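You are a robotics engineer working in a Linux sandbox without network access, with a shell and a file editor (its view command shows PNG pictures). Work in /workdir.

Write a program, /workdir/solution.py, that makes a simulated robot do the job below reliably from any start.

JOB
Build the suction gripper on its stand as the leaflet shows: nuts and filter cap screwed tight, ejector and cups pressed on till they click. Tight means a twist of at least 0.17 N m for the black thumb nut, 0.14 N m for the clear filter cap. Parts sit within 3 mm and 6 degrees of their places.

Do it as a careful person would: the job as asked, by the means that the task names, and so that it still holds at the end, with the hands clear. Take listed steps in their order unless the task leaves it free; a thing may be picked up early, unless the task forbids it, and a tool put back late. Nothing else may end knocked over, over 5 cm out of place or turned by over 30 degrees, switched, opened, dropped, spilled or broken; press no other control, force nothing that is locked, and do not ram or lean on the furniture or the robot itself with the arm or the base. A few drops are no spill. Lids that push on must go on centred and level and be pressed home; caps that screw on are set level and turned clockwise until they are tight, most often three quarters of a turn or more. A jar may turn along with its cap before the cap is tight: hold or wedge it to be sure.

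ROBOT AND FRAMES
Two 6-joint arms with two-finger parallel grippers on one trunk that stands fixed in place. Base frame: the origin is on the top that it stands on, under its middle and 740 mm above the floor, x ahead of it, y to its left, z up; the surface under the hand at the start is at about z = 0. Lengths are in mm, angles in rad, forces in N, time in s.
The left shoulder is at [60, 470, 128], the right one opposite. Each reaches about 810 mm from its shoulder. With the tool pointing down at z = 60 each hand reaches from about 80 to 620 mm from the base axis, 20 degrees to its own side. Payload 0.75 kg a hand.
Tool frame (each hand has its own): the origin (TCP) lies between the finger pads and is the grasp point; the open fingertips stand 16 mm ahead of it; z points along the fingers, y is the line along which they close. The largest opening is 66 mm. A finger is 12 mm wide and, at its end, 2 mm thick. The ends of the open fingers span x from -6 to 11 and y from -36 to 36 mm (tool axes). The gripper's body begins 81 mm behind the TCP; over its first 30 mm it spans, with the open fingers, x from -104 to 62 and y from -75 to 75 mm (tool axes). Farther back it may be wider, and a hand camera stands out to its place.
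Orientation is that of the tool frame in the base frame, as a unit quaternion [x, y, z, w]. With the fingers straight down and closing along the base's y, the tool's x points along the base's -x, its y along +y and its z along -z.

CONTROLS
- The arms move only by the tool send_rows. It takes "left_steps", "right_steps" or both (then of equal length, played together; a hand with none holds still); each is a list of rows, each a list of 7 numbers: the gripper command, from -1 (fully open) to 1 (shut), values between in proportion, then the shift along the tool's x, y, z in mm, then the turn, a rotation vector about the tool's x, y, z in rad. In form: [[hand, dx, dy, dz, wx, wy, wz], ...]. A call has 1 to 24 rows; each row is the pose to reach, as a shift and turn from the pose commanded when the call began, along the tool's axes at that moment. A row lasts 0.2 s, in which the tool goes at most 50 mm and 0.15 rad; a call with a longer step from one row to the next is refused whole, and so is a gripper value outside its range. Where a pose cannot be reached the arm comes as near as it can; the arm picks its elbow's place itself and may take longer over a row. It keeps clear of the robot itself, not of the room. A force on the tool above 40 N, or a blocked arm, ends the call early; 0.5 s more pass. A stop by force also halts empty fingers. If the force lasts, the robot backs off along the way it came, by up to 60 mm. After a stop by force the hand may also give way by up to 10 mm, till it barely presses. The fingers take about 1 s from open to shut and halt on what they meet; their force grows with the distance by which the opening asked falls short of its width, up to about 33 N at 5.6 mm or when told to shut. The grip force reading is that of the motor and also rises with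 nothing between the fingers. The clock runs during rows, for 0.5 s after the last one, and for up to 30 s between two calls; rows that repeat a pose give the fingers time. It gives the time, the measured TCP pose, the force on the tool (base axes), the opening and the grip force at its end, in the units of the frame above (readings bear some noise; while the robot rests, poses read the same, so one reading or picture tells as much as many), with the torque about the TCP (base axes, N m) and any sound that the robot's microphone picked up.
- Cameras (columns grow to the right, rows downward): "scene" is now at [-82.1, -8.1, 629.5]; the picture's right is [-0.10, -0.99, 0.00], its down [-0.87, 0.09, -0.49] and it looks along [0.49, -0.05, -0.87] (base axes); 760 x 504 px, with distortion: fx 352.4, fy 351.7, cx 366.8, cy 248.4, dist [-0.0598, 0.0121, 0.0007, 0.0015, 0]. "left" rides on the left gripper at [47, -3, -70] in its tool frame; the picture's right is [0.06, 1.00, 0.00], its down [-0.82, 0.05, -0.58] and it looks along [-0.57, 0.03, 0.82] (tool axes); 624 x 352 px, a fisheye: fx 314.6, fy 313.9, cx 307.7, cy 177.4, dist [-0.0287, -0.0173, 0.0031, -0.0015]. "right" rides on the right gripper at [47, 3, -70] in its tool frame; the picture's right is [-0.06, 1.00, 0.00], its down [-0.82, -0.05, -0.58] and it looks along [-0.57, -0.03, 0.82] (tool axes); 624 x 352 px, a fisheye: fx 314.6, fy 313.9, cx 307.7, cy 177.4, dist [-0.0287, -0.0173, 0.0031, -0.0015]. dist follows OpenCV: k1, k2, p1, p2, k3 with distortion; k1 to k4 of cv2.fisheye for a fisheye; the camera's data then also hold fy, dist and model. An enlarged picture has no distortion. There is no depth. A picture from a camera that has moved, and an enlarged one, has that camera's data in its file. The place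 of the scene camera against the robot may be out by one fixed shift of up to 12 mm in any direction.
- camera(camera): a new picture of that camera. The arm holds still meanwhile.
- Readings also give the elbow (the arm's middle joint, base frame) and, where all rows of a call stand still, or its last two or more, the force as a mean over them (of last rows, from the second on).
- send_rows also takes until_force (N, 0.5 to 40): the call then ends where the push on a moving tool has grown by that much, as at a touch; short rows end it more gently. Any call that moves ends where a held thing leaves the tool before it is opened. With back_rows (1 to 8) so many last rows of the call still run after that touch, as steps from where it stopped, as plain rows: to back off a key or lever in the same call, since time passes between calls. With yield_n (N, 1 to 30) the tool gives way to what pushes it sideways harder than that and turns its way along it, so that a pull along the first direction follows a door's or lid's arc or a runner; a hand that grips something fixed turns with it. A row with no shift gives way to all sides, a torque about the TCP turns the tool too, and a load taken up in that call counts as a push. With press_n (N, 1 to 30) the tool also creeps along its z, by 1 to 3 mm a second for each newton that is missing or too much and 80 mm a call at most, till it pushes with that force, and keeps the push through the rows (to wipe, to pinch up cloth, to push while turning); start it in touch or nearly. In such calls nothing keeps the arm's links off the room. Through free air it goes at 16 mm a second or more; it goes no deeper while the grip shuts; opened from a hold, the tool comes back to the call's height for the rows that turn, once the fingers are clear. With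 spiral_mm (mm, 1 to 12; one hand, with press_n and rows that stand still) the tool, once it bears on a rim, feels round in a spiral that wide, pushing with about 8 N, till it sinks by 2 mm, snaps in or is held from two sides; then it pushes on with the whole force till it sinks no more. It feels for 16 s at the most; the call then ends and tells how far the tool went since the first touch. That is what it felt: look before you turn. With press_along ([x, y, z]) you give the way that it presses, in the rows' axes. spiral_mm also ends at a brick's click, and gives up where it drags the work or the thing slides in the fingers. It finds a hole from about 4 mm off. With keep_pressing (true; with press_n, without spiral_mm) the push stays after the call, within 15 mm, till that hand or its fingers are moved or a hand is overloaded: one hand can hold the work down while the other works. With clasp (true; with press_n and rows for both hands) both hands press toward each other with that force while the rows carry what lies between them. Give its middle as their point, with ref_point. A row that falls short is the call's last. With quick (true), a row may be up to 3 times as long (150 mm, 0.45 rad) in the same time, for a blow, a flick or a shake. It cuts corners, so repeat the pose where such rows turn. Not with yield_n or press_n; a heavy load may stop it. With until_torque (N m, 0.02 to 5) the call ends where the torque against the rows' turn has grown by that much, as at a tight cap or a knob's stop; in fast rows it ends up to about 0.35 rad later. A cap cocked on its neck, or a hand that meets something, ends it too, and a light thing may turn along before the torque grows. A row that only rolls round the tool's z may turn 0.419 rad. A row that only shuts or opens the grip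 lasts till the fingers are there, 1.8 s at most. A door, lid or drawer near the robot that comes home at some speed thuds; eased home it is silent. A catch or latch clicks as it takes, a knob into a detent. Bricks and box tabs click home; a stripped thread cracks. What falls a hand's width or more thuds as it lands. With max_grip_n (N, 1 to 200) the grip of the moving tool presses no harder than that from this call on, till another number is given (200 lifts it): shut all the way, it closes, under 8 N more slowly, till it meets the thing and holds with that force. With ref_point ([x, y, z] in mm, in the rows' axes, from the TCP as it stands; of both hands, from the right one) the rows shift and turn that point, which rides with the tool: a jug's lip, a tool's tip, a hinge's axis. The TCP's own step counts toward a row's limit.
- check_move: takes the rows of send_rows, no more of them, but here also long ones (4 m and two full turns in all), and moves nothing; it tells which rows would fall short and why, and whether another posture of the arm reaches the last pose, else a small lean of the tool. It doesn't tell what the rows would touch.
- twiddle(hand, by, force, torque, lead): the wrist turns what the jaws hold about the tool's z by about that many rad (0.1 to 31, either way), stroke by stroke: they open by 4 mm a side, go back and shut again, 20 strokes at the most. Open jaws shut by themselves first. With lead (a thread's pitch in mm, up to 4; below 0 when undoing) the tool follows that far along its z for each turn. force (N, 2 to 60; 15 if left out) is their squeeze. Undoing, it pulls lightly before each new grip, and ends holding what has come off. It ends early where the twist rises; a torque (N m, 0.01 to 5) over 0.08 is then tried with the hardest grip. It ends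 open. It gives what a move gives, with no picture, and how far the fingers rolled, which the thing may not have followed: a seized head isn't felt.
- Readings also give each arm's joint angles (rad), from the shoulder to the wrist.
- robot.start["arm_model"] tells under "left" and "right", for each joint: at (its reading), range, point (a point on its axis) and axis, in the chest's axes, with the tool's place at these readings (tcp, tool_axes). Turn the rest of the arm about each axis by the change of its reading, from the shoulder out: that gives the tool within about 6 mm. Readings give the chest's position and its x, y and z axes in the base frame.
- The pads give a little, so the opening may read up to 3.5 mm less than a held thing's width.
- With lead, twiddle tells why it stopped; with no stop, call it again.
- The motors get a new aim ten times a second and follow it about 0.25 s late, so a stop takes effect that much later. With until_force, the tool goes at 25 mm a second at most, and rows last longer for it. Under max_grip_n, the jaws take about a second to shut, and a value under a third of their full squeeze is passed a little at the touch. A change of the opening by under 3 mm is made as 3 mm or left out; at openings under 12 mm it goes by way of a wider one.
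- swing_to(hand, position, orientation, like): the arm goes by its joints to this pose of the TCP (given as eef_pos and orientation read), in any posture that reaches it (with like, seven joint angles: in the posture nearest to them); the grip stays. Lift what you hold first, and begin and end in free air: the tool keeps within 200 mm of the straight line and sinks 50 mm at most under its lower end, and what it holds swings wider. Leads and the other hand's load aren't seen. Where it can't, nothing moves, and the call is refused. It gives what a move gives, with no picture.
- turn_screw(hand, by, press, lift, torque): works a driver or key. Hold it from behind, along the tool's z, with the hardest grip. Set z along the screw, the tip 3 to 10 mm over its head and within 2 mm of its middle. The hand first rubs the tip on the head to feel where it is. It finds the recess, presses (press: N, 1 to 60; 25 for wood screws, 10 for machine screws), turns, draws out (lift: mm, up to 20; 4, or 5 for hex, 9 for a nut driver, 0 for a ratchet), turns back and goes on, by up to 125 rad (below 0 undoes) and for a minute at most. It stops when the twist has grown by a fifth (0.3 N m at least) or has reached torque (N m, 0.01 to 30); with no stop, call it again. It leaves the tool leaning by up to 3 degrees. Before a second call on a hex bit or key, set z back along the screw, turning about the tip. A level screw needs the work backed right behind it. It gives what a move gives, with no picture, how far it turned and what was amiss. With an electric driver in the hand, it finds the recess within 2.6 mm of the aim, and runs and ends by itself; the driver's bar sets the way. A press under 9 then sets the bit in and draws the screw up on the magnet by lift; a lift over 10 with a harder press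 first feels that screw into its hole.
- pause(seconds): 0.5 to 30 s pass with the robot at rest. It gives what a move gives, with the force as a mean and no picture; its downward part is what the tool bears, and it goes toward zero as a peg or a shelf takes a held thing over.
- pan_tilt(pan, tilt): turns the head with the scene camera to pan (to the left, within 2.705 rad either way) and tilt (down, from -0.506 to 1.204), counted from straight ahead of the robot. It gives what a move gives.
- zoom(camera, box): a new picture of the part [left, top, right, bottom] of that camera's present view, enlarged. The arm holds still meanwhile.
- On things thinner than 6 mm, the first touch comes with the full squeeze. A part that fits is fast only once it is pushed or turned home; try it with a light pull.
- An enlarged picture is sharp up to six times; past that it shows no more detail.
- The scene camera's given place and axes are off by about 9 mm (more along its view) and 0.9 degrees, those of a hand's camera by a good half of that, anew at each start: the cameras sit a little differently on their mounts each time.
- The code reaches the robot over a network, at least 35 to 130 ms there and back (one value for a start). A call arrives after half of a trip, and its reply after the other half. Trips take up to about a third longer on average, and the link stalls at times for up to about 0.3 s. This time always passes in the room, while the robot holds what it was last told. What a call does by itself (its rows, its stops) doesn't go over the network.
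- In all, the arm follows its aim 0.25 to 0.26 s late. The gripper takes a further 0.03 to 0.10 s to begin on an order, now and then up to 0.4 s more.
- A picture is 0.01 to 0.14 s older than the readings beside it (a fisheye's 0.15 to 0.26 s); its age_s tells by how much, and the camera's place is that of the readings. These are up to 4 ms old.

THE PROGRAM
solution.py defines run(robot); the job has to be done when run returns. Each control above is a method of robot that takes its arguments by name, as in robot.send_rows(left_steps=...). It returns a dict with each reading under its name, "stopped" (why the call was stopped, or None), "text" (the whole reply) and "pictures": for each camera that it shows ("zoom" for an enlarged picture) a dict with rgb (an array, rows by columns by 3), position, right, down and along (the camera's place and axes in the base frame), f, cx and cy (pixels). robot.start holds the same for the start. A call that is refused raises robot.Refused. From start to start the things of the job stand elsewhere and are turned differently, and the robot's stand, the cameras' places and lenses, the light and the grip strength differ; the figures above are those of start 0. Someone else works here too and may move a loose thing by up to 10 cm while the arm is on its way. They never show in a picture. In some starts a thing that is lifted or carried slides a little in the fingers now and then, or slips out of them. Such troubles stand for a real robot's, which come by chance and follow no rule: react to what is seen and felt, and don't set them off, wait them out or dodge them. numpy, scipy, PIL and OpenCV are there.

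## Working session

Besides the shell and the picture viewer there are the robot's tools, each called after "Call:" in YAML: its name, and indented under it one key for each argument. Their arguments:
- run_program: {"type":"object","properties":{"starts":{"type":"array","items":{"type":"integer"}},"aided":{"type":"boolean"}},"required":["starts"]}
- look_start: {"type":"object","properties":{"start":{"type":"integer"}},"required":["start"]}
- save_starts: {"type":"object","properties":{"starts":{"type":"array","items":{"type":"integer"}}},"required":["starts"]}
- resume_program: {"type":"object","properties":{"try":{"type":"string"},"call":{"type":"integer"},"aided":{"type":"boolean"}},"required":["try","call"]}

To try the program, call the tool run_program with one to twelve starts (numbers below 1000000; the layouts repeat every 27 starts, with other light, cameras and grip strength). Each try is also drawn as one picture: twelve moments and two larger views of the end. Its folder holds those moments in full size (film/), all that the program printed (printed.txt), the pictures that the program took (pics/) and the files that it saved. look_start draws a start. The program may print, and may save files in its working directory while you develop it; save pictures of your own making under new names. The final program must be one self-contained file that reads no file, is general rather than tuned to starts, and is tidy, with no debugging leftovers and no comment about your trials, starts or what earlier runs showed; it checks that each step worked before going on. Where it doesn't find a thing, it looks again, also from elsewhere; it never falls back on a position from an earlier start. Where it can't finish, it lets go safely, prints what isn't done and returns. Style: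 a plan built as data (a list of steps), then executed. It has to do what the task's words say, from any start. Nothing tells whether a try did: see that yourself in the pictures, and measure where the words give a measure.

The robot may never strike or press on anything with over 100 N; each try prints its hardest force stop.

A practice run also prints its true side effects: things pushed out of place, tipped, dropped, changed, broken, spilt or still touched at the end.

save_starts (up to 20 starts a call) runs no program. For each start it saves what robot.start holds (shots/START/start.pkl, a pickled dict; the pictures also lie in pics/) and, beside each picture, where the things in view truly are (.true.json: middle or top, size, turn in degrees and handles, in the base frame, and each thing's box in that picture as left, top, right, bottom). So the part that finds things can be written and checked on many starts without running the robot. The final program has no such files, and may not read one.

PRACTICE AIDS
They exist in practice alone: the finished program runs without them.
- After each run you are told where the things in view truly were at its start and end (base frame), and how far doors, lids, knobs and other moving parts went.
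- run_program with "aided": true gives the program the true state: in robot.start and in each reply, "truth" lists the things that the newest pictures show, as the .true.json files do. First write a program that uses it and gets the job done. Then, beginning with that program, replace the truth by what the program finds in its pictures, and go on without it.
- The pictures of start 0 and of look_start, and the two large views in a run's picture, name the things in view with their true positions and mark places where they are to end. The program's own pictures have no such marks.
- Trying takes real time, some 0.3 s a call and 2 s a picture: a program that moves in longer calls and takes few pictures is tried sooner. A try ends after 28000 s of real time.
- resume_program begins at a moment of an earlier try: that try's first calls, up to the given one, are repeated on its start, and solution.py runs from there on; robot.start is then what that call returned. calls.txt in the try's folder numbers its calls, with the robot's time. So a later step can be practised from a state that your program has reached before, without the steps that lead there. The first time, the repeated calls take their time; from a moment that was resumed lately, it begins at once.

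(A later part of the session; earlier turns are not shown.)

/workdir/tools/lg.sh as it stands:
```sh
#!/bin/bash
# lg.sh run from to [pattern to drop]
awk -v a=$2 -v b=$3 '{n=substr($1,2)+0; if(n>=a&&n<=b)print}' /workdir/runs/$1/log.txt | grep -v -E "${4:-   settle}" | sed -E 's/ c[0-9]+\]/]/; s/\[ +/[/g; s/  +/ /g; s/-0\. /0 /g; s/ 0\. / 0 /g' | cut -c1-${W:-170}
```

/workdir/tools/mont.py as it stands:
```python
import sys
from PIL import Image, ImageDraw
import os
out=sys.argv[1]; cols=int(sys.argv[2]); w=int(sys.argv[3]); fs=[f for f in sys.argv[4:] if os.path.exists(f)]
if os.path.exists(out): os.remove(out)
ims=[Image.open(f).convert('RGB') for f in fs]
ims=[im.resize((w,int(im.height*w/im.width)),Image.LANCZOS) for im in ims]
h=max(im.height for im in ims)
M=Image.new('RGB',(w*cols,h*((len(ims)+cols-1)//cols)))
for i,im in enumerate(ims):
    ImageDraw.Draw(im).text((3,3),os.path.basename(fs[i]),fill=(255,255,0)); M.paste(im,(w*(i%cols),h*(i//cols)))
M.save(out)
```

```bash
cd /workdir && tools/lg.sh 028_start5 0 9999 "localise|refind|settle|STOPPED|measure|line up|move |push|at grip" | cut -c1-150 | head -120
```

```text
[395 0s] resumed left [-0.9 -0.7 -2.7 0.2 0.5 0 ]
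[395 0s] resumed right [0.6 -0.1 -0.2 0 0.1 0 ]
[395 0s] STEP 10 put Seat(part='filter', place=(101.0, 0.0, 28), depth=12, enough=3.0, clicks=False)
[395 0s] plan right 0.70 [444. -489. 11.] final w 14 tilts [0, 0]
[404 688s] shut 12.70 33.00 [-0.1 -2.4 0.8 0 0.2 -0.5]
[415 705s] sunk [0.7 -0.4 3.6 -0.5 0.4 0 ] [-1.1, -1.2, 6.4]
[416 705s] seen [1. -0.3 2.7 -0.4 -0.1 0 ]
[419 710s] press 8 [0.4 1.3 9.4] [-0.1 -0.1 -1.6 0.1 -0.1 0 ] 12.70
[420 710s] pressed [1. -0.5 0.9 -0.3 0.1 0 ]
[421 712s] press 12 [-0.9 -0.8 7.6] [0.1 0 -0.2 0 0.1 0 ] 12.70
[422 712s] pressed [0.8 -0.7 0.7 -0.5 0.4 0 ]
[423 715s] press 16 [1.5 1. 15.6] [0 -0.1 -2.6 -0.2 0.4 0 ] 12.50
[424 715s] pressed [0.6 -0.6 -1.8 0.3 -0.2 0 ]
[425 717s] press 20 [1.2 0.6 18.3] [0.2 0 -0.4 0 0.2 0 ] 12.50
[426 717s] pressed [0.7 -0.7 -1.7 0 -0.7 0 ]
[427 720s] press 24 [-0.5 -1.5 23.4] [0.1 0 -0.6 0.1 0.1 -0.4] 12.50
[428 720s] pressed [0.7 -0.5 -1.5 -0.2 -1.3 0 ]
[429 722s] press 28 [0.4 1. 25.1] [0.3 -0.4 -1. 0 0.2 -0.2] 12.50
[430 722s] pressed [0.3 -0.5 -1.9 0.4 -0.2 0 ]
[431 724s] press 0 [-2.4 -0.4 1.7] [0.3 -0.3 -0.4 0 0.1 0 ] 12.50
[434 728s] seated [0.2 -0.7 -2.3 -0.5 0.5 0 ]
[434 728s] STEP 11 put Seat(part='cup', place=(-68.0, -16.0, 54), depth=9, enough=10, clicks=True)
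[434 728s] plan right 2.63 [368. -247. 24.] final w 21 tilts [43, 45]
[441 740s] shut 16.40 7.70 [1. 0.7 1. 0.1 0.1 0 ]
[455 764s] sunk [3.2 2. 7.8 0.9 -0.8 0 ] [-0.7, -0.9, 6.7]
[456 764s] seen [1.9 2.2 6.6 0.7 -1.7 0 ]
[459 768s] press 8 [-0.6 1.2 11.5] [-0.4 -0.6 -1.2 -0.2 0.2 0 ] 19.20
[460 768s] pressed [1.8 0.6 5.2 0.5 -1. 0 ]
[461 770s] press 12 [-1.2 -2.4 9.8] [-0.6 -0.1 -0.4 -0.2 0 -0.1] 19.20
[462 770s] pressed [0.6 0.3 5.3 0.3 -0.6 0 ]
[463 773s] press 16 [0.3 -0.3 17. ] [0.3 -0.1 -1.1 -0.1 0.1 0.1] 19.20
[464 773s] pressed [0.5 0.2 4.2 0.2 -0.5 0 ]
[465 775s] TEXT send_rows heard: snap
[465 775s] press 20 [1. 0.4 16.6] [0.3 -0.5 -4.3 -0.3 0.2 0 ] 19.20
[466 775s] pressed [0.3 0 -0.3 -0.1 -0.3 0 ]
[467 778s] press 0 [-0.9 0.9 1.1] [0.4 -0.2 -0.2 0 0. -0.4] 19.20
[470 782s] seated [0.6 0.1 -0.3 -0.2 -0.2 0 ]
[470 782s] STEP 12 put Seat(part='cup', place=(-68.0, 16.0, 54), depth=9, enough=10, clicks=True)
[470 782s] plan right 3.93 [405. -137. 10.] final w 21 tilts [43, 45]
[478 796s] shut 16.90 7.50 [0. -1.4 -1. 0.1 0.1 -0.2]
[494 823s] sunk [0. 1.3 11.3 -1.3 -3.3 -0.1] [0.9, 0.0, 7.3]
[495 823s] seen [-0.9 -0.2 11.3 -1.7 -3.3 0 ]
[502 835s] sunk [0.5 1.5 14.9 0.9 -0.2 0.1] [-0.6, -1.0, 6.0]
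[503 835s] seen [-0.3 -0.3 12.9 0.8 -0.8 0 ]
[515 857s] sunk [0.3 -1.5 14.1 0.5 0.4 -0.1] [0.4, -1.6, 5.7]
[516 857s] seen [2.6 -1.9 14.9 0.8 0.3 0 ]
[524 870s] sunk [1.5 2. 7.9 0.9 -0.8 -0.3] [1.8, 1.4, 6.3]
[525 870s] seen [0.7 1.4 10.4 2.7 -0.8 0 ]
[539 897s] sunk [9.2 -0.7 -5.2 0.1 0.4 -0.8] [5.8, 3.7, 6.1]
[540 897s] seen [11.3 1.3 -6.3 -2.9 -2.1 0 ]
[543 901s] press 8 [2.4 0.1 7.2] [1.2 0.7 -0.4 0.2 -0.3 -0.2] 19.80
[544 901s] pressed [12.9 2.2 -6.8 -2.3 -2.3 0 ]
[545 904s] press 12 [-2.1 -2.4 9.8] [0.3 0.3 0.1 0.1 0.1 0 ] 19.80
[546 904s] pressed [13.3 2.6 -6.9 -0.9 -2.4 0 ]
[547 906s] press 16 [1.3 -0.1 16.1] [0.6 -0.7 -0.4 -0.3 0.3 -0.1] 19.50
[548 906s] pressed [17. 3.9 -9. 1.1 -1.2 0 ]
[549 908s] press 20 [5. 1.4 20.8] [0.3 0.2 0 -0.1 0.2 -0.1] 19.50
[550 908s] pressed [17.1 3.1 -9.6 1.2 0.1 0 ]
[551 911s] press 24 [0.6 -0.1 1.1] [18.2 -13.4 -38.1 -5. 0.8 -2.9] 20.00
[552 911s] pressed [36.6 -13. -46.7 -2.6 1.2 0 ]
[553 913s] press 28 [1.6 -5.1 27.4] [-0.1 -1.9 -5.6 -0.8 0.7 0.6] 19.50
[554 913s] pressed [36.2 -15.9 -49.9 -3.8 2.1 0 ]
[555 916s] press 0 [0.8 3.7 2.5] [-0.2 0.5 -0.1 0.2 0.4 -0.3] 19.50
[558 920s] TROUBLE the cup isn't where it was
[568 925s] survey [('wide tray', 0.98, [259.0, -310.0, 9.0]), ('long tray', 0.89, [386.0, -297.0, 7.0]), ('leaflet', 0.59, [579.0, 55.0, 133.0]), ('ej
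[568 925s] plan right 4.24 [316. -436. 10.] final w 21 tilts [35, 53]
[570 932s] plan right 6.98 [147. -269. 10.] [180. 70. 10.] w 21 tilts [2, 2]
[572 940s] plan right 7.42 [318. -430. 6.] [180. 70. 10.] w 21 tilts [1, 2]
[574 949s] plan right 7.43 [317. -437. 7.] [180. 70. 10.] w 21 tilts [2, 2]
[583 963s] shut 17.20 7.60 [-0.2 -1.7 -0.8 -0.2 0.6 -0.2]
[594 983s] plan left 2.75 [173. 79. 16.] final w 21 tilts [49, 38]
[603 1002s] shut 16.90 6.80 [-2.5 -1. 0.6 0.1 -0.1 -0.6]
[617 1027s] sunk [-1.1 -0.6 7.9 0 -0.5 -0.1] [1.0, 0.1, 6.1]
[618 1027s] seen [-1.3 -0.8 6.4 -1.1 -0.7 0 ]
[621 1031s] press 8 [0.5 -0.1 9.9] [-0.4 0.1 -0.8 0.1 0.1 0.1] 19.50
[622 1031s] pressed [-2. -0.4 6.5 -0.5 -0.5 0 ]
[623 1034s] press 12 [2. -0.3 10.2] [0.3 0.5 -0.7 0 -0.1 0.1] 19.50
[624 1034s] pressed [-1.6 -0.6 6.3 -0.5 -0.5 0 ]
[625 1036s] press 16 [-1.9 0.3 16.2] [0.5 0.2 -1.7 0.2 0.2 -0.1] 19.50
[626 1036s] pressed [-1.4 -0.3 5.2 -0.5 -0.6 0 ]
[627 1038s] press 20 [1.9 -1.8 18.9] [-0.3 0.1 -0.8 -0.1 -0.1 0.2] 19.50
[628 1038s] pressed [-1.6 -0.2 4.6 -0.6 -0.8 0 ]
[629 1041s] TEXT send_rows heard: snap
[629 1041s] press 24 [-0.5 1.7 20.2] [0.3 0.4 -4.3 0.2 0.1 0.2] 19.50
[630 1041s] pressed [-1.7 0.1 0.8 -0.4 -0.8 0 ]
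[631 1043s] press 0 [-0.5 -0.5 1.9] [0.1 0.4 0 0.1 0.2 -0.1] 19.50
[634 1047s] seated [-1.1 0 0.7 0 0.3 0 ]
[634 1047s] STEP 13 put Seat(part='cup', place=(-18.0, -16.0, 54), depth=9, enough=10, clicks=True)
[634 1047s] plan right 7.31 [149. -274. 7.] [160. -70. 10.] w 21 tilts [8, 9]
[643 1066s] shut 16.90 8.00 [-0.5 -0.9 -0.4 0 0 0 ]
[653 1081s] plan right 2.70 [148. -77. 11.] final w 21 tilts [44, 45]
[655 1085s] plan right 3.34 [153. -74. 8.] final w 21 tilts [44, 45]
[658 1094s] plan right 3.28 [158. -69. 8.] final w 21 tilts [43, 45]
[666 1105s] shut 17.40 6.80 [0.1 0.3 -0.9 -0.2 0.1 0.3]
[670 1111s] TROUBLE the cup slipped out of the fingers
[682 1119s] survey [('wide tray', 0.98, [259.0, -310.0, 9.0]), ('long tray', 0.89, [386.0, -297.0, 7.0]), ('leaflet', 0.59, [579.0, 55.0, 133.0]), ('e
[682 1119s] plan right 3.13 [107. -121. 10.] final w 21 tilts [43, 45]
[690 1135s] shut 17.20 6.80 [0 -0.6 -1. 0.2 0.2 -0.2]
[709 1170s] sunk [2.1 0.3 11.4 -0.1 -0.2 0 ] [0.0, -1.5, 1.6]
[710 1170s] seen [0.8 -0.2 9.8 -2.7 5.1 0 ]
[713 1175s] press 8 [0.2 -1.9 7.2] [-0.2 -0.1 -0.3 0.1 0.2 -0.2] 19.80
[714 1175s] pressed [1.1 -0.3 6.3 -2.2 4.5 0 ]
[715 1177s] press 12 [0. 2.2 10.3] [0.9 -0.2 -0.7 0.1 0.1 0.1] 19.80
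[716 1177s] pressed [3.3 0.6 4.1 0 -0.1 0 ]
[717 1180s] press 16 [0.2 0.5 15.2] [0.8 -0.1 -1.4 0.2 0.2 0 ] 19.80
[718 1180s] pressed [4.2 0.9 2.3 0.5 -2. 0 ]
[719 1182s] TEXT send_rows heard: snap
[719 1182s] press 20 [0.3 1. 17.1] [0.5 -0.4 -3.1 -0.1 0.3 0.2] 19.80
[720 1182s] pressed [0.5 -0.6 0.8 -2.4 4.8 0 ]
[721 1184s] press 0 [0.5 0.3 -0.1] [0.5 0.1 0.2 0.1 0.1 0 ] 19.80
[724 1188s] seated [0.5 -0.1 0.9 0.1 -0.1 0 ]
[724 1188s] STEP 14 put Seat(part='cup', place=(-18.0, 16.0, 54), depth=9, enough=10, clicks=True)
[724 1188s] plan right 11.36 [367. 19. 13.] [140. -90. 10.] w 21 tilts [45, 47]
[727 1200s] plan right 13.19 [361. 29. 14.] [140. -90. 10.] w 14 tilts [45, 47]
[737 1219s] shut 16.10 7.30 [0.6 -0.6 0.5 0.4 0.4 -0.5]
[748 1236s] plan right 3.99 [142. -95. 8.] final w 21 tilts [43, 45]
[750 1241s] plan right 3.83 [134. -98. 14.] final w 21 tilts [43, 45]
[757 1251s] shut 16.10 8.00 [3.9 -4. 0.2 -0.7 0.3 -0.6]
[775 1289s] TROUBLE the cup isn't seen in the fingers
[793 1308s] survey [('wide tray', 0.98, [259.0, -310.0, 9.0]), ('long tray', 0.89, [386.0, -297.0, 7.0]), ('leaflet', 0.59, [579.0, 55.0, 133.0]), ('e
```

```bash
cd /workdir && tools/lg.sh 028_start5 478 541 "refind|settle|push" | cut -c1-150 | awk '{$2=""; print}' | head -70; python3 tools/mont.py /tmp/a.png 5 390 runs/028_start5/dbg/0{481,483,493,495,501,503,514,516,523,525,538,540,570,572,574,576,653,655,658,660}*.jpg
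```

```text
[478  shut 16.90 7.50 [0. -1.4 -1. 0.1 0.1 -0.2]
[481  measure cup [0.57, 0.57] [-0.8 0.8 -0.5 -2.1 -0.1 -0.9] [0.3 2.9 -3.7 -7.2 -0.2 -0.5] 16.40
[483  move right cost 2.61 [318. 40. 147.] [0.8 -0.2 -2.8 -0.7 0.6 -0.1]
[484  localise 0.71 ['manifo', 'stand', 'wide t', 'long t', 'keeper'] [-0.4 0.1 -0.6 -0.1 -0.4 -0.2]
[484  measure cup [0.5, 0.6] [0.1 0 -0.9 0.4 -0.2 0 ] [-2.8 3.1 -4.1 6.8 5.2 0 ] SLIPPED 16.40
[484  line up [-2.9 1.2 32. 5. 3.3 0 ]
[487  localise 0.79 ['manifo', 'stand', 'keeper'] [-0.7 0.3 -0.6 0.3 -0.4 -0.2]
[487  measure cup [0.83, 0.72] [2.3 -2.2 6. -3.7 -2.4 0 ] [0.2 -0.2 2.8 -0.7 0.8 0 ] 20.00
[487  line up [2.1 -2.6 24.4 -3.6 -2.9 0 ]
[490  localise 0.87 ['manifo', 'stand', 'keeper'] [-1.5 -1.3 0.2 -0.1 -0.9 0.1]
[490  measure cup [0.8, 0.81] [2.7 -2.6 5.7 -3.8 -2.8 -0.1] [3.3 -3.2 4.7 -6.1 -5.3 -0.1] 20.00
[490  line up [-1.1 -1.7 10.9 -0.1 -1.3 0 ]
[493  localise 0.87 ['manifo', 'stand', 'keeper'] [-1.5 0.2 0.7 0.1 -0.9 -0.1]
[493  measure cup [0.73, 0.79] [0.4 -0.2 2.5 -0.2 0.4 0 ] [3.4 -3.3 4.7 -6.1 -5.5 -0.2] SLIPPED 20.00
[493  line up [-0.7 -0.5 12.1 -2.2 -3.7 0 ]
[494  sunk [0. 1.3 11.3 -1.3 -3.3 -0.1] [0.9, 0.0, 7.3]
[495  localise 0.85 ['manifo', 'stand', 'keeper'] [-1. -1. 0 0. -0.7 0 ]
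[495  measure cup [0.78, 0.7] [-0.4 -0.3 0.2 -0.4 0.8 0 ] [-3.2 2.8 -1.9 5.2 6.6 0.2] 20.00
[495  seen [-0.9 -0.2 11.3 -1.7 -3.3 0 ]
[497  localise 0.80 ['manifo', 'stand', 'wide t', 'long t', 'keeper'] [0. 0.1 -0.6 0 0 -0.2]
[497  measure cup [0.8, 0.76] [-0.2 -0.1 0.3 -0.1 0.5 0 ] [-3.4 2.7 -1.6 5. 6.9 0 ] 20.00
[497  line up [-1.5 -1.6 15.1 -2. -3.3 0 ]
[501  localise 0.82 ['manifo', 'stand', 'keeper'] [-0.8 0.6 4.1 0.3 -0.6 -0.3]
[501  measure cup [0.76, 0.76] [-0.3 -0.3 0.2 -0.5 0.8 0 ] [-0.3 -0.3 0.2 -0.5 0.8 0 ] 20.00
[501  line up [0.1 -0.1 15.1 0 -0.3 0 ]
[502  sunk [0.5 1.5 14.9 0.9 -0.2 0.1] [-0.6, -1.0, 6.0]
[503  localise 0.82 ['manifo', 'stand', 'keeper'] [-1.1 -1.5 -1.7 -0.1 -0.7 -0.2]
[503  measure cup [0.75, 0.69] [-0.4 -0.3 0.2 -0.4 0.8 0 ] [-3.3 2.7 -1.6 5.1 6.6 0.2] 20.00
[503  seen [-0.3 -0.3 12.9 0.8 -0.8 0 ]
[505  localise 0.83 ['manifo', 'stand', 'wide t', 'long t', 'keeper'] [-0.7 -0.1 0 0 -0.5 0.4]
[505  measure cup [0.79, 0.78] [-0.2 -0.2 0.2 -0.2 0.4 0 ] [-3.5 2.7 -1.6 5. 7. 0.2] 20.00
[505  line up [-0.4 -1.3 13.4 0.2 -2. 0 ]
[509  localise 0.79 ['manifo', 'stand', 'keeper'] [-2.4 -0.3 0.9 0 -1.4 -0.1]
[509  measure cup [0.74, 0.74] [-0.3 -0.3 0.2 -0.4 0.7 0 ] [-0.3 -0.3 0.2 -0.4 0.8 0 ] 20.00
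[509  line up [-1.9 0 14.2 0.3 -1.3 0 ]
[511  localise 0.76 ['manifo', 'stand', 'keeper'] [-2.1 -1.2 0.8 0 -1.6 0 ]
[511  measure cup [0.75, 0.72] [-0.3 -0.3 0.2 -0.4 0.8 0 ] [-1.1 2.3 0.8 6.2 3.1 0.2] 20.00
[511  line up [-1.8 -1. 14.1 -0.1 -1.1 0 ]
[515  sunk [0.3 -1.5 14.1 0.5 0.4 -0.1] [0.4, -1.6, 5.7]
[516  localise 0.55 ['manifo', 'stand', 'keeper'] [2.3 0.1 1.1 -0.1 -1.4 0.7]
[516  measure cup [0.76, 0.73] [-0.9 -0.1 0.4 0 2.1 0 ] [-2.3 2.1 0.8 5.5 5.9 0.2] 20.00
[516  seen [2.6 -1.9 14.9 0.8 0.3 0 ]
[518  localise 0.55 ['manifo', 'stand', 'wide t', 'long t', 'keeper'] [-1.3 -0.5 0.3 -0.1 -0.6 0 ]
[518  measure cup [0.76, 0.76] [-0.9 0.1 0.3 0.3 1.8 0 ] [-3.3 2.3 -0.9 4.5 6.8 0.1] 20.00
[518  line up [2.6 -4.4 15.5 0.5 -0.9 0 ]
[522  localise 0.56 ['manifo', 'stand', 'keeper'] [-2.1 0.1 1.7 -0.1 -1.4 -0.1]
[522  measure cup [0.76, 0.77] [-0.8 0 0.3 0.2 2. 0 ] [-1.9 0.5 3.1 3.3 7. 0.1] 20.00
[522  line up [-0.4 0.5 15.3 -0.1 -1.5 0 ]
[524  sunk [1.5 2. 7.9 0.9 -0.8 -0.3] [1.8, 1.4, 6.3]
[525  localise 0.54 ['manifo', 'stand', 'keeper'] [-1.4 -0.6 1.4 -0.2 -1.5 0 ]
[525  measure cup [0.81, 0.83] [-1.1 0.4 1.8 2.4 3.7 0.2] [-1.8 -0.1 2. 1.3 5.7 0.1] 20.30
[525  seen [0.7 1.4 10.4 2.7 -0.8 0 ]
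[527  localise 0.51 ['manifo', 'stand', 'wide t', 'long t', 'keeper'] [0 -0.1 0.3 0 -0.1 -0.1]
[527  measure cup [0.76, 0.76] [-0.8 0.5 0.3 1. 1.7 0.1] [-3.3 2.4 -0.7 4.8 6.9 0.3] 20.30
[527  line up [-0.8 -0.3 15.6 0.4 -3.4 0 ]
[531  localise 0.58 ['manifo', 'stand', 'keeper'] [-2.6 -0.1 4.9 0.2 -1.6 0.4]
[531  measure cup [0.81, 0.76] [-1.4 0.2 1.6 1.6 4.5 0 ] [-2.4 2.6 1. 6.6 6.3 0.2] 20.30
[531  line up [-2.1 -1.1 16.7 0.7 1.3 0 ]
[535  localise 0.53 ['manifo', 'stand', 'keeper'] [-0.6 -1.2 -1. -0.3 -1.3 -0.1]
[535  measure cup [0.8, 0.76] [-1.6 0.5 2.4 3.1 5.1 0.1] [-1.1 -0.4 0.6 -0.7 2.6 -0.1] 20.30
[535  line up [1.6 -1.3 11.6 1.1 -0.8 0 ]
[539  sunk [9.2 -0.7 -5.2 0.1 0.4 -0.8] [5.8, 3.7, 6.1]
[540  localise 0.46 ['manifo', 'stand', 'keeper'] [1.4 3. 1.1 0.4 -0.3 0 ]
[540  measure cup [0.81, 0.77] [-1.2 -0.2 0.4 -0.2 2.9 -0.2] [-2.1 0.6 2.8 3.6 6.9 0 ] 20.00
[540  seen [11.3 1.3 -6.3 -2.9 -2.1 0 ]
```

View /tmp/a.png

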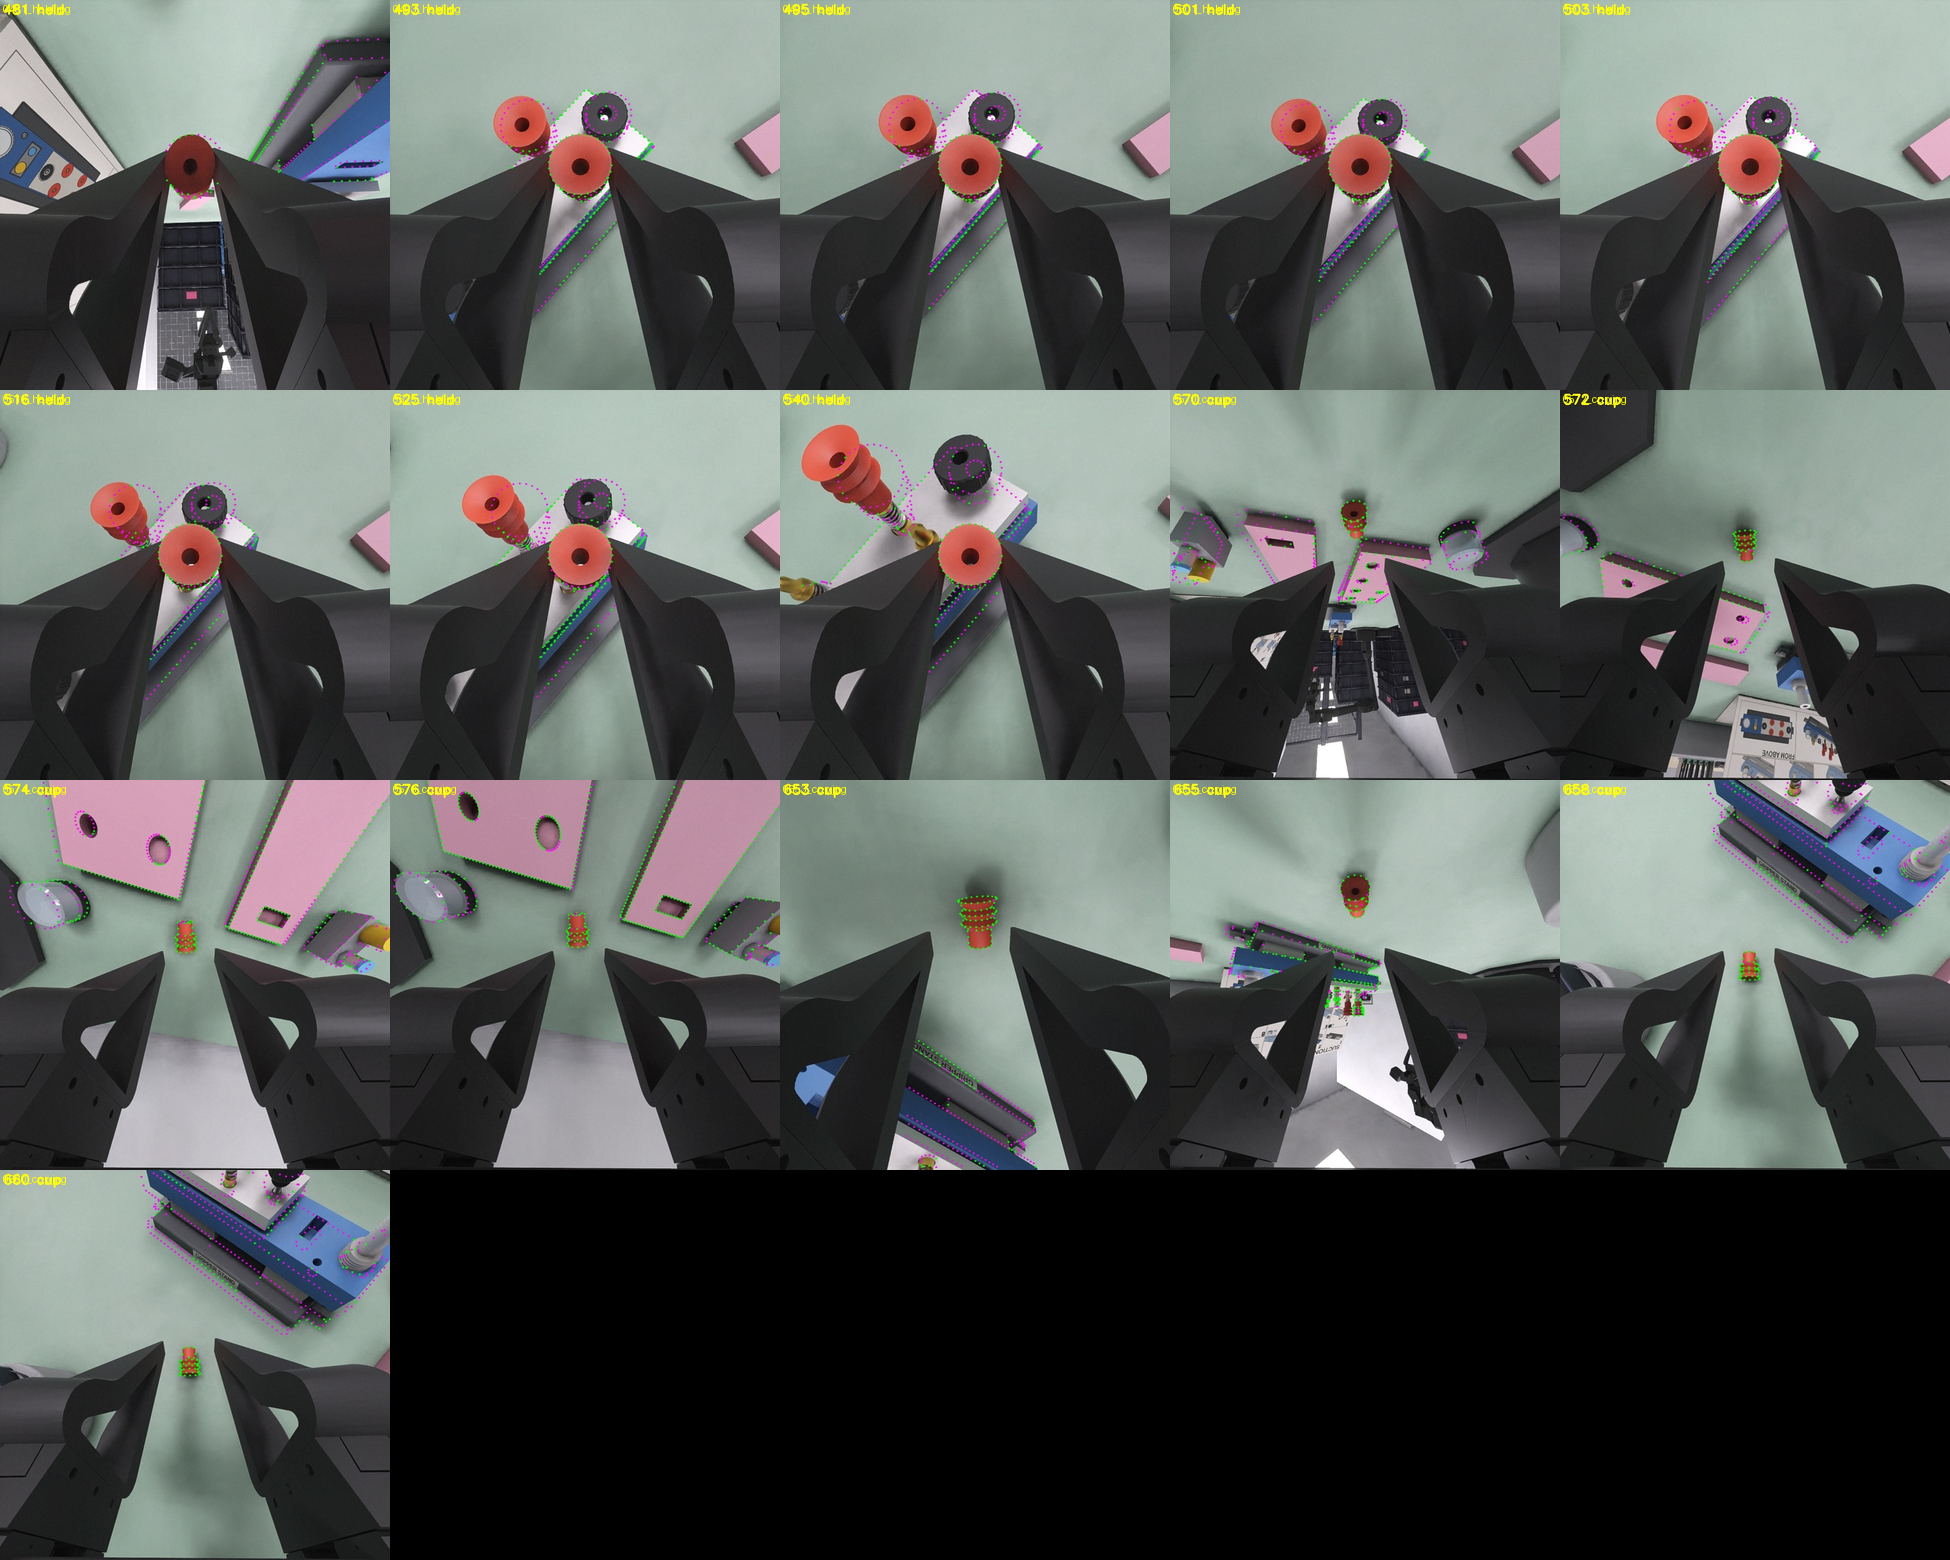

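```bash
cd /workdir; ls; ls src exp tools; wc -l src/*; cat build.sh
```

```text
build.sh
exp
pics
runs
shots
solution.py
src
start0
tools
exp:
base0.py
e1.py
e10.py
e2.py
e3.py
e4.py
e5.py
e6.py
e7.py
e8.py
e9.py
t1.py
t2.py
t3.py
t4.py
t5.py

src:
00_head.py
10_geometry.py
20_solids.py
25_drawings.py
30_views.py
35_things.py
40_arm.py
45_grips.py
50_cell.py
60_plan.py
dev.py
kin0.py

tools:
a1.py
a2.py
a3.py
c1.pkl
c1.py
c2.py
ed.py
f1.py
f2.py
f3.py
g1.py
g2.py
j1.py
lg.sh
lib.py
m1.py
m2.pkl
m2.py
m3.py
m4.py
m5.py
m6.py
m7.py
m8.py
m9.py
measure.py
mont.py
p1.py
rec.py
replay.py
   17 src/00_head.py
   92 src/10_geometry.py
  177 src/20_solids.py
   78 src/25_drawings.py
  266 src/30_views.py
  241 src/35_things.py
  274 src/40_arm.py
  185 src/45_grips.py
  245 src/50_cell.py
  189 src/60_plan.py
   73 src/dev.py
   42 src/kin0.py
 1879 total
#!/bin/bash
# build.sh [run step]  -> development solution.py
cd /workdir
{ for f in src/[0-9][0-9]_*.py; do cat $f; echo; echo; done; if [ -n "$1" ]; then echo "_RESUME = ('$1', $2)"; else echo "_RESUME = None"; fi; cat src/dev.py; cat ${EXTRA:-/dev/null}; } > solution.py
python3 -c "import ast;ast.parse(open('/workdir/solution.py').read())" && python3 -m pyflakes solution.py 2>/dev/null | head
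```

```bash
cd /workdir; cat src/10_geometry.py src/20_solids.py
```

```text
# ---------------------------------------------------------------- rigid motions

UP = np.array([0.0, 0.0, 1.0])


def rot(vector):
    return cv2.Rodrigues(np.asarray(vector, float))[0]


def rot_x(angle):
    return rot([angle, 0.0, 0.0])


def rot_y(angle):
    return rot([0.0, angle, 0.0])


def rot_z(angle):
    return rot([0.0, 0.0, angle])


def turn_of(matrix):
    return Rotation.from_matrix(matrix[:3, :3]).as_rotvec()


def frame(turn=None, place=(0.0, 0.0, 0.0)):
    pose = np.eye(4)
    if turn is not None:
        pose[:3, :3] = turn
    pose[:3, 3] = place
    return pose


def shift(x=0.0, y=0.0, z=0.0):
    return frame(None, (x, y, z))


def raised(poses, height):
    return shift(z=height) @ poses


def inverse(pose):
    return frame(pose[:3, :3].T, -pose[:3, :3].T @ pose[:3, 3])


def apply(pose, points):
    return np.asarray(points, float) @ pose[:3, :3].T + pose[:3, 3]


def nudged(pose, step):
    """The pose after a small shift and turn along its own axes."""
    return pose @ frame(rot(step[3:]), step[:3])


def offset(pose, origin):
    """Shift and turn from origin to pose, along the axes of origin."""
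    relative = inverse(origin) @ pose
    return np.r_[relative[:3, 3], turn_of(relative)]


def gap(pose, origin):
    """Shift and turn from origin to pose, along the base's axes."""
    return np.r_[pose[:3, 3] - origin[:3, 3], turn_of(pose[:3, :3] @ origin[:3, :3].T)]


def unit(vectors):
    vectors = np.asarray(vectors, float)
    return vectors / np.maximum(np.linalg.norm(vectors, axis=-1, keepdims=True), 1e-9)


def norm(vector):
    return float(np.linalg.norm(vector))


def wrap(angle):
    return (angle + np.pi) % (2 * np.pi) - np.pi


def angle_between(a, b):
    return float(np.arccos(np.clip(unit(a) @ unit(b), -1, 1)))


def swing(a, b):
    """The shortest turn that takes direction a to direction b."""
    axis = np.cross(a, b)
    if norm(axis) < 1e-9:
        axis = np.cross(a, [0.6, 0.8, 0.01])
    return rot(unit(axis) * angle_between(a, b))


def heading(vector):
    return float(np.arctan2(vector[1], vector[0]))
# ---------------------------------------------------------------- solids and their edges

PAINTS = ("plain", "red", "yellow", "blue", "pink", "dark", "light", "grey")


class Prism:
    """A convex solid, given by its corners."""

    def __init__(self, corners, paint="plain"):
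        self.paint = PAINTS.index(paint)
        self.corners = np.array(corners, float)
        hull = ConvexHull(self.corners)
        planes = hull.equations
        self.planes = planes[np.unique(planes.round(3), axis=0, return_index=True)[1]]
        self.faces, self.lines = self.corners[hull.simplices], []
        for face, neighbours in enumerate(hull.neighbors):
            for other in neighbours[neighbours > face]:
                if planes[face, :3] @ planes[other, :3] < 0.97:
                    a, b = np.intersect1d(hull.simplices[face], hull.simplices[other])
                    self.lines.append((self.corners[a], self.corners[b], planes[face], planes[other]))

    def edges(self, eye, step):
        for a, b, one, other in self.lines:
            facing = [plane[:3] @ eye + plane[3] > 0 for plane in (one, other)]
            if any(facing):
                yield line_edge(a, b, unit(one[:3] + other[:3]), step, 0 if all(facing) else self.paint)

    def hides(self, points, rays):
        height = points @ self.planes[:, :3].T + self.planes[:, 3]
        rate = rays @ self.planes[:, :3].T
        cut = -height / np.where(np.abs(rate) < 1e-9, 1e-9, rate)
        enter = np.where(rate <= -1e-9, cut, 0).max(1)
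        return np.maximum(enter, 0) < np.where(rate > -1e-9, cut, 1).min(1)

    def skin(self, step):
        patches = []
        for face in self.faces:
            sides = np.linalg.norm(np.roll(face, 1, 0) - np.roll(face, -1, 0), axis=1)
            corner, a, b = np.roll(face, -sides.argmax(), 0)
            u, v = np.meshgrid(*[np.linspace(0, 1, int(norm(end - corner) / step) + 2) for end in (a, b)])
            inside = u + v < 1.001
            patches.append(corner + np.outer(u[inside], a - corner) + np.outer(v[inside], b - corner))
        return np.unique(np.vstack(patches).round(2), axis=0)


def block(x, y, z, paint="plain"):
    return Prism([(a, b, c) for a in x for b in y for c in z], paint)


class Lathe:
    """A solid of revolution about an upright axis; its outline is a rising list of (radius, height)."""

    def __init__(self, outline, paint="plain", at=(0.0, 0.0)):
        self.paint = PAINTS.index(paint)
        self.outline = np.array(outline, float)
        self.at = np.r_[at, 0.0]
        low, high = self.outline[:-1], self.outline[1:]
        rising = high[:, 1] - low[:, 1] > 1e-3
        self.low, self.high = low[rising], high[rising]
        self.slope = (self.high[:, 0] - self.low[:, 0]) / (self.high[:, 1] - self.low[:, 1])
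        along = unit(high - low)
        self.normals = np.vstack([[0, -1], np.c_[along[:, 1], -along[:, 0]], [0, 1]])

    def edges(self, eye, step):
        eye = eye - self.at
        for (radius, z), below, above in zip(self.outline, self.normals, self.normals[1:]):
            if below @ above < 0.9:
                points, tangents, radial = circle(radius, z, step)
                sight = eye - points
                facing = [(radial * sight).sum(1) * n[0] + sight[:, 2] * n[1] > 0 for n in (below, above)]
                out = unit(below + above)
                seen = facing[0] | facing[1]
                paint = np.where(facing[0] & facing[1], 0, self.paint)
                yield points[seen] + self.at, tangents[seen], (radial * out[0] + UP * out[1])[seen], paint[seen]
        away, bearing = max(np.hypot(eye[0], eye[1]), 1e-6), heading(eye)
        for low, high, slope in zip(self.low, self.high, self.slope):
            cosine = (low[0] + slope * (eye[2] - low[1])) / away
            if abs(cosine) < 1:
                for side in (-1, 1):
                    angle = bearing + side * np.arccos(cosine)
                    radial = np.array([np.cos(angle), np.sin(angle), 0.0])
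                    a, b = (self.at + radial * r + UP * z for r, z in (low, high))
                    yield line_edge(a, b, unit(radial - UP * slope), step, self.paint)

    def hides(self, points, rays):
        points = points - self.at
        climb = np.where(np.abs(rays[:, 2:]) < 1e-6, 1e-6, rays[:, 2:])
        a, b = (self.low[:, 1] - points[:, 2:]) / climb, (self.high[:, 1] - points[:, 2:]) / climb
        first, last = np.maximum(np.minimum(a, b), 0), np.minimum(np.maximum(a, b), 1)
        radius, growth = self.low[:, 0] + self.slope * (points[:, 2:] - self.low[:, 1]), self.slope * climb
        square = (rays[:, :2] ** 2).sum(1)[:, None] - growth ** 2
        linear = (rays[:, :2] * points[:, :2]).sum(1)[:, None] - radius * growth
        fixed = (points[:, :2] ** 2).sum(1)[:, None] - radius ** 2
        nearest = np.clip(-linear / np.maximum(square, 1e-9), first, last)
        least = np.min([square * t * t + 2 * linear * t + fixed for t in (first, last, nearest)], 0)
        return ((least < 0) & (first < last)).any(1)

    def skin(self, step):
        rings = []
        closed = np.vstack([[0.5, self.outline[0, 1]], self.outline, [0.5, self.outline[-1, 1]]])
        for a, b in zip(closed, closed[1:]):
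            for share in np.linspace(0, 1, int(norm(b - a) / step) + 1, endpoint=False):
                rings.append(circle(*(a + share * (b - a)), step)[0])
        return np.vstack(rings) + self.at


class Opening:
    """The rim of a round hole or a square pocket in a level face."""

    def __init__(self, at, size, paint="plain", facing=1):
        self.at, self.size, self.paint, self.facing = np.array(at, float), size, PAINTS.index(paint), facing

    def edges(self, eye, step):
        if (eye[2] - self.at[2]) * self.facing < 0.15 * norm(eye - self.at):
            return
        lift = UP * self.facing * 0.3
        if np.isscalar(self.size):
            points, tangents, radial = circle(self.size, 0.0, step / 1.5)
            yield points + self.at, tangents, unit(lift - radial), np.full(len(points), self.paint)
        else:
            corners = np.array([[1, 1, 0], [-1, 1, 0], [-1, -1, 0], [1, -1, 0]]) * np.r_[self.size, 0]
            for a, b in zip(corners, np.roll(corners, -1, 0)):
                yield line_edge(a + self.at, b + self.at, unit(lift - unit(a + b)), step, self.paint)


def circle(radius, z, step):
    angles = np.linspace(0, 2 * np.pi, max(8, int(2 * np.pi * radius / step)), endpoint=False)
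    radial = np.c_[np.cos(angles), np.sin(angles), np.zeros(len(angles))]
    return radial * radius + UP * z, np.c_[-radial[:, 1], radial[:, 0], radial[:, 2]], radial


def line_edge(a, b, out, step, paint):
    count = max(1, int(norm(b - a) / step))
    shares = (np.arange(count)[:, None] + 0.5) / count
    return a + shares * (b - a), np.tile(unit(b - a), (count, 1)), np.tile(out, (count, 1)), np.full(count, paint)


class Shape:
    """A rigid thing made of solids and openings; its rough solids take up room, but their edges aren't sought."""

    def __init__(self, *pieces, rough=(), spacing=2.5):
        self.pieces = pieces
        self.solids = [piece for piece in (*pieces, *rough) if not isinstance(piece, Opening)]
        self.skin = np.vstack([solid.skin(spacing) for solid in self.solids])
        self.dots = np.vstack([solid.skin(2.5 * spacing) for solid in self.solids])
        self.low, self.high = self.skin.min(0), self.skin.max(0)
        self.middle = (self.low + self.high) / 2
        self.radius = float(np.linalg.norm(self.skin - self.middle, axis=1).max())

    def edges(self, eye, step):
        """Points, tangents, outward directions and paints of the edges that face the eye."""
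        found = [edge for piece in self.pieces for edge in piece.edges(eye, step)]
        return [np.concatenate(column) for column in zip(*found)]

    def hides(self, points, eye):
        rays = eye - points
        share = np.clip(((self.middle - points) * rays).sum(1) / (rays ** 2).sum(1), 0, 1)
        near = np.linalg.norm(points + share[:, None] * rays - self.middle, axis=1) < self.radius + 1
        hidden = np.zeros(len(points), bool)
        if near.any():
            hidden[near] = np.any([solid.hides(points[near], rays[near]) for solid in self.solids], 0)
        return hidden


class Body:
    """A shape at a pose."""

    def __init__(self, shape, pose):
        self.shape, self.pose = shape, pose

    @property
    def middle(self):
        return apply(self.pose, self.shape.middle)

    @property
    def skin(self):
        return apply(self.pose, self.shape.skin)
```

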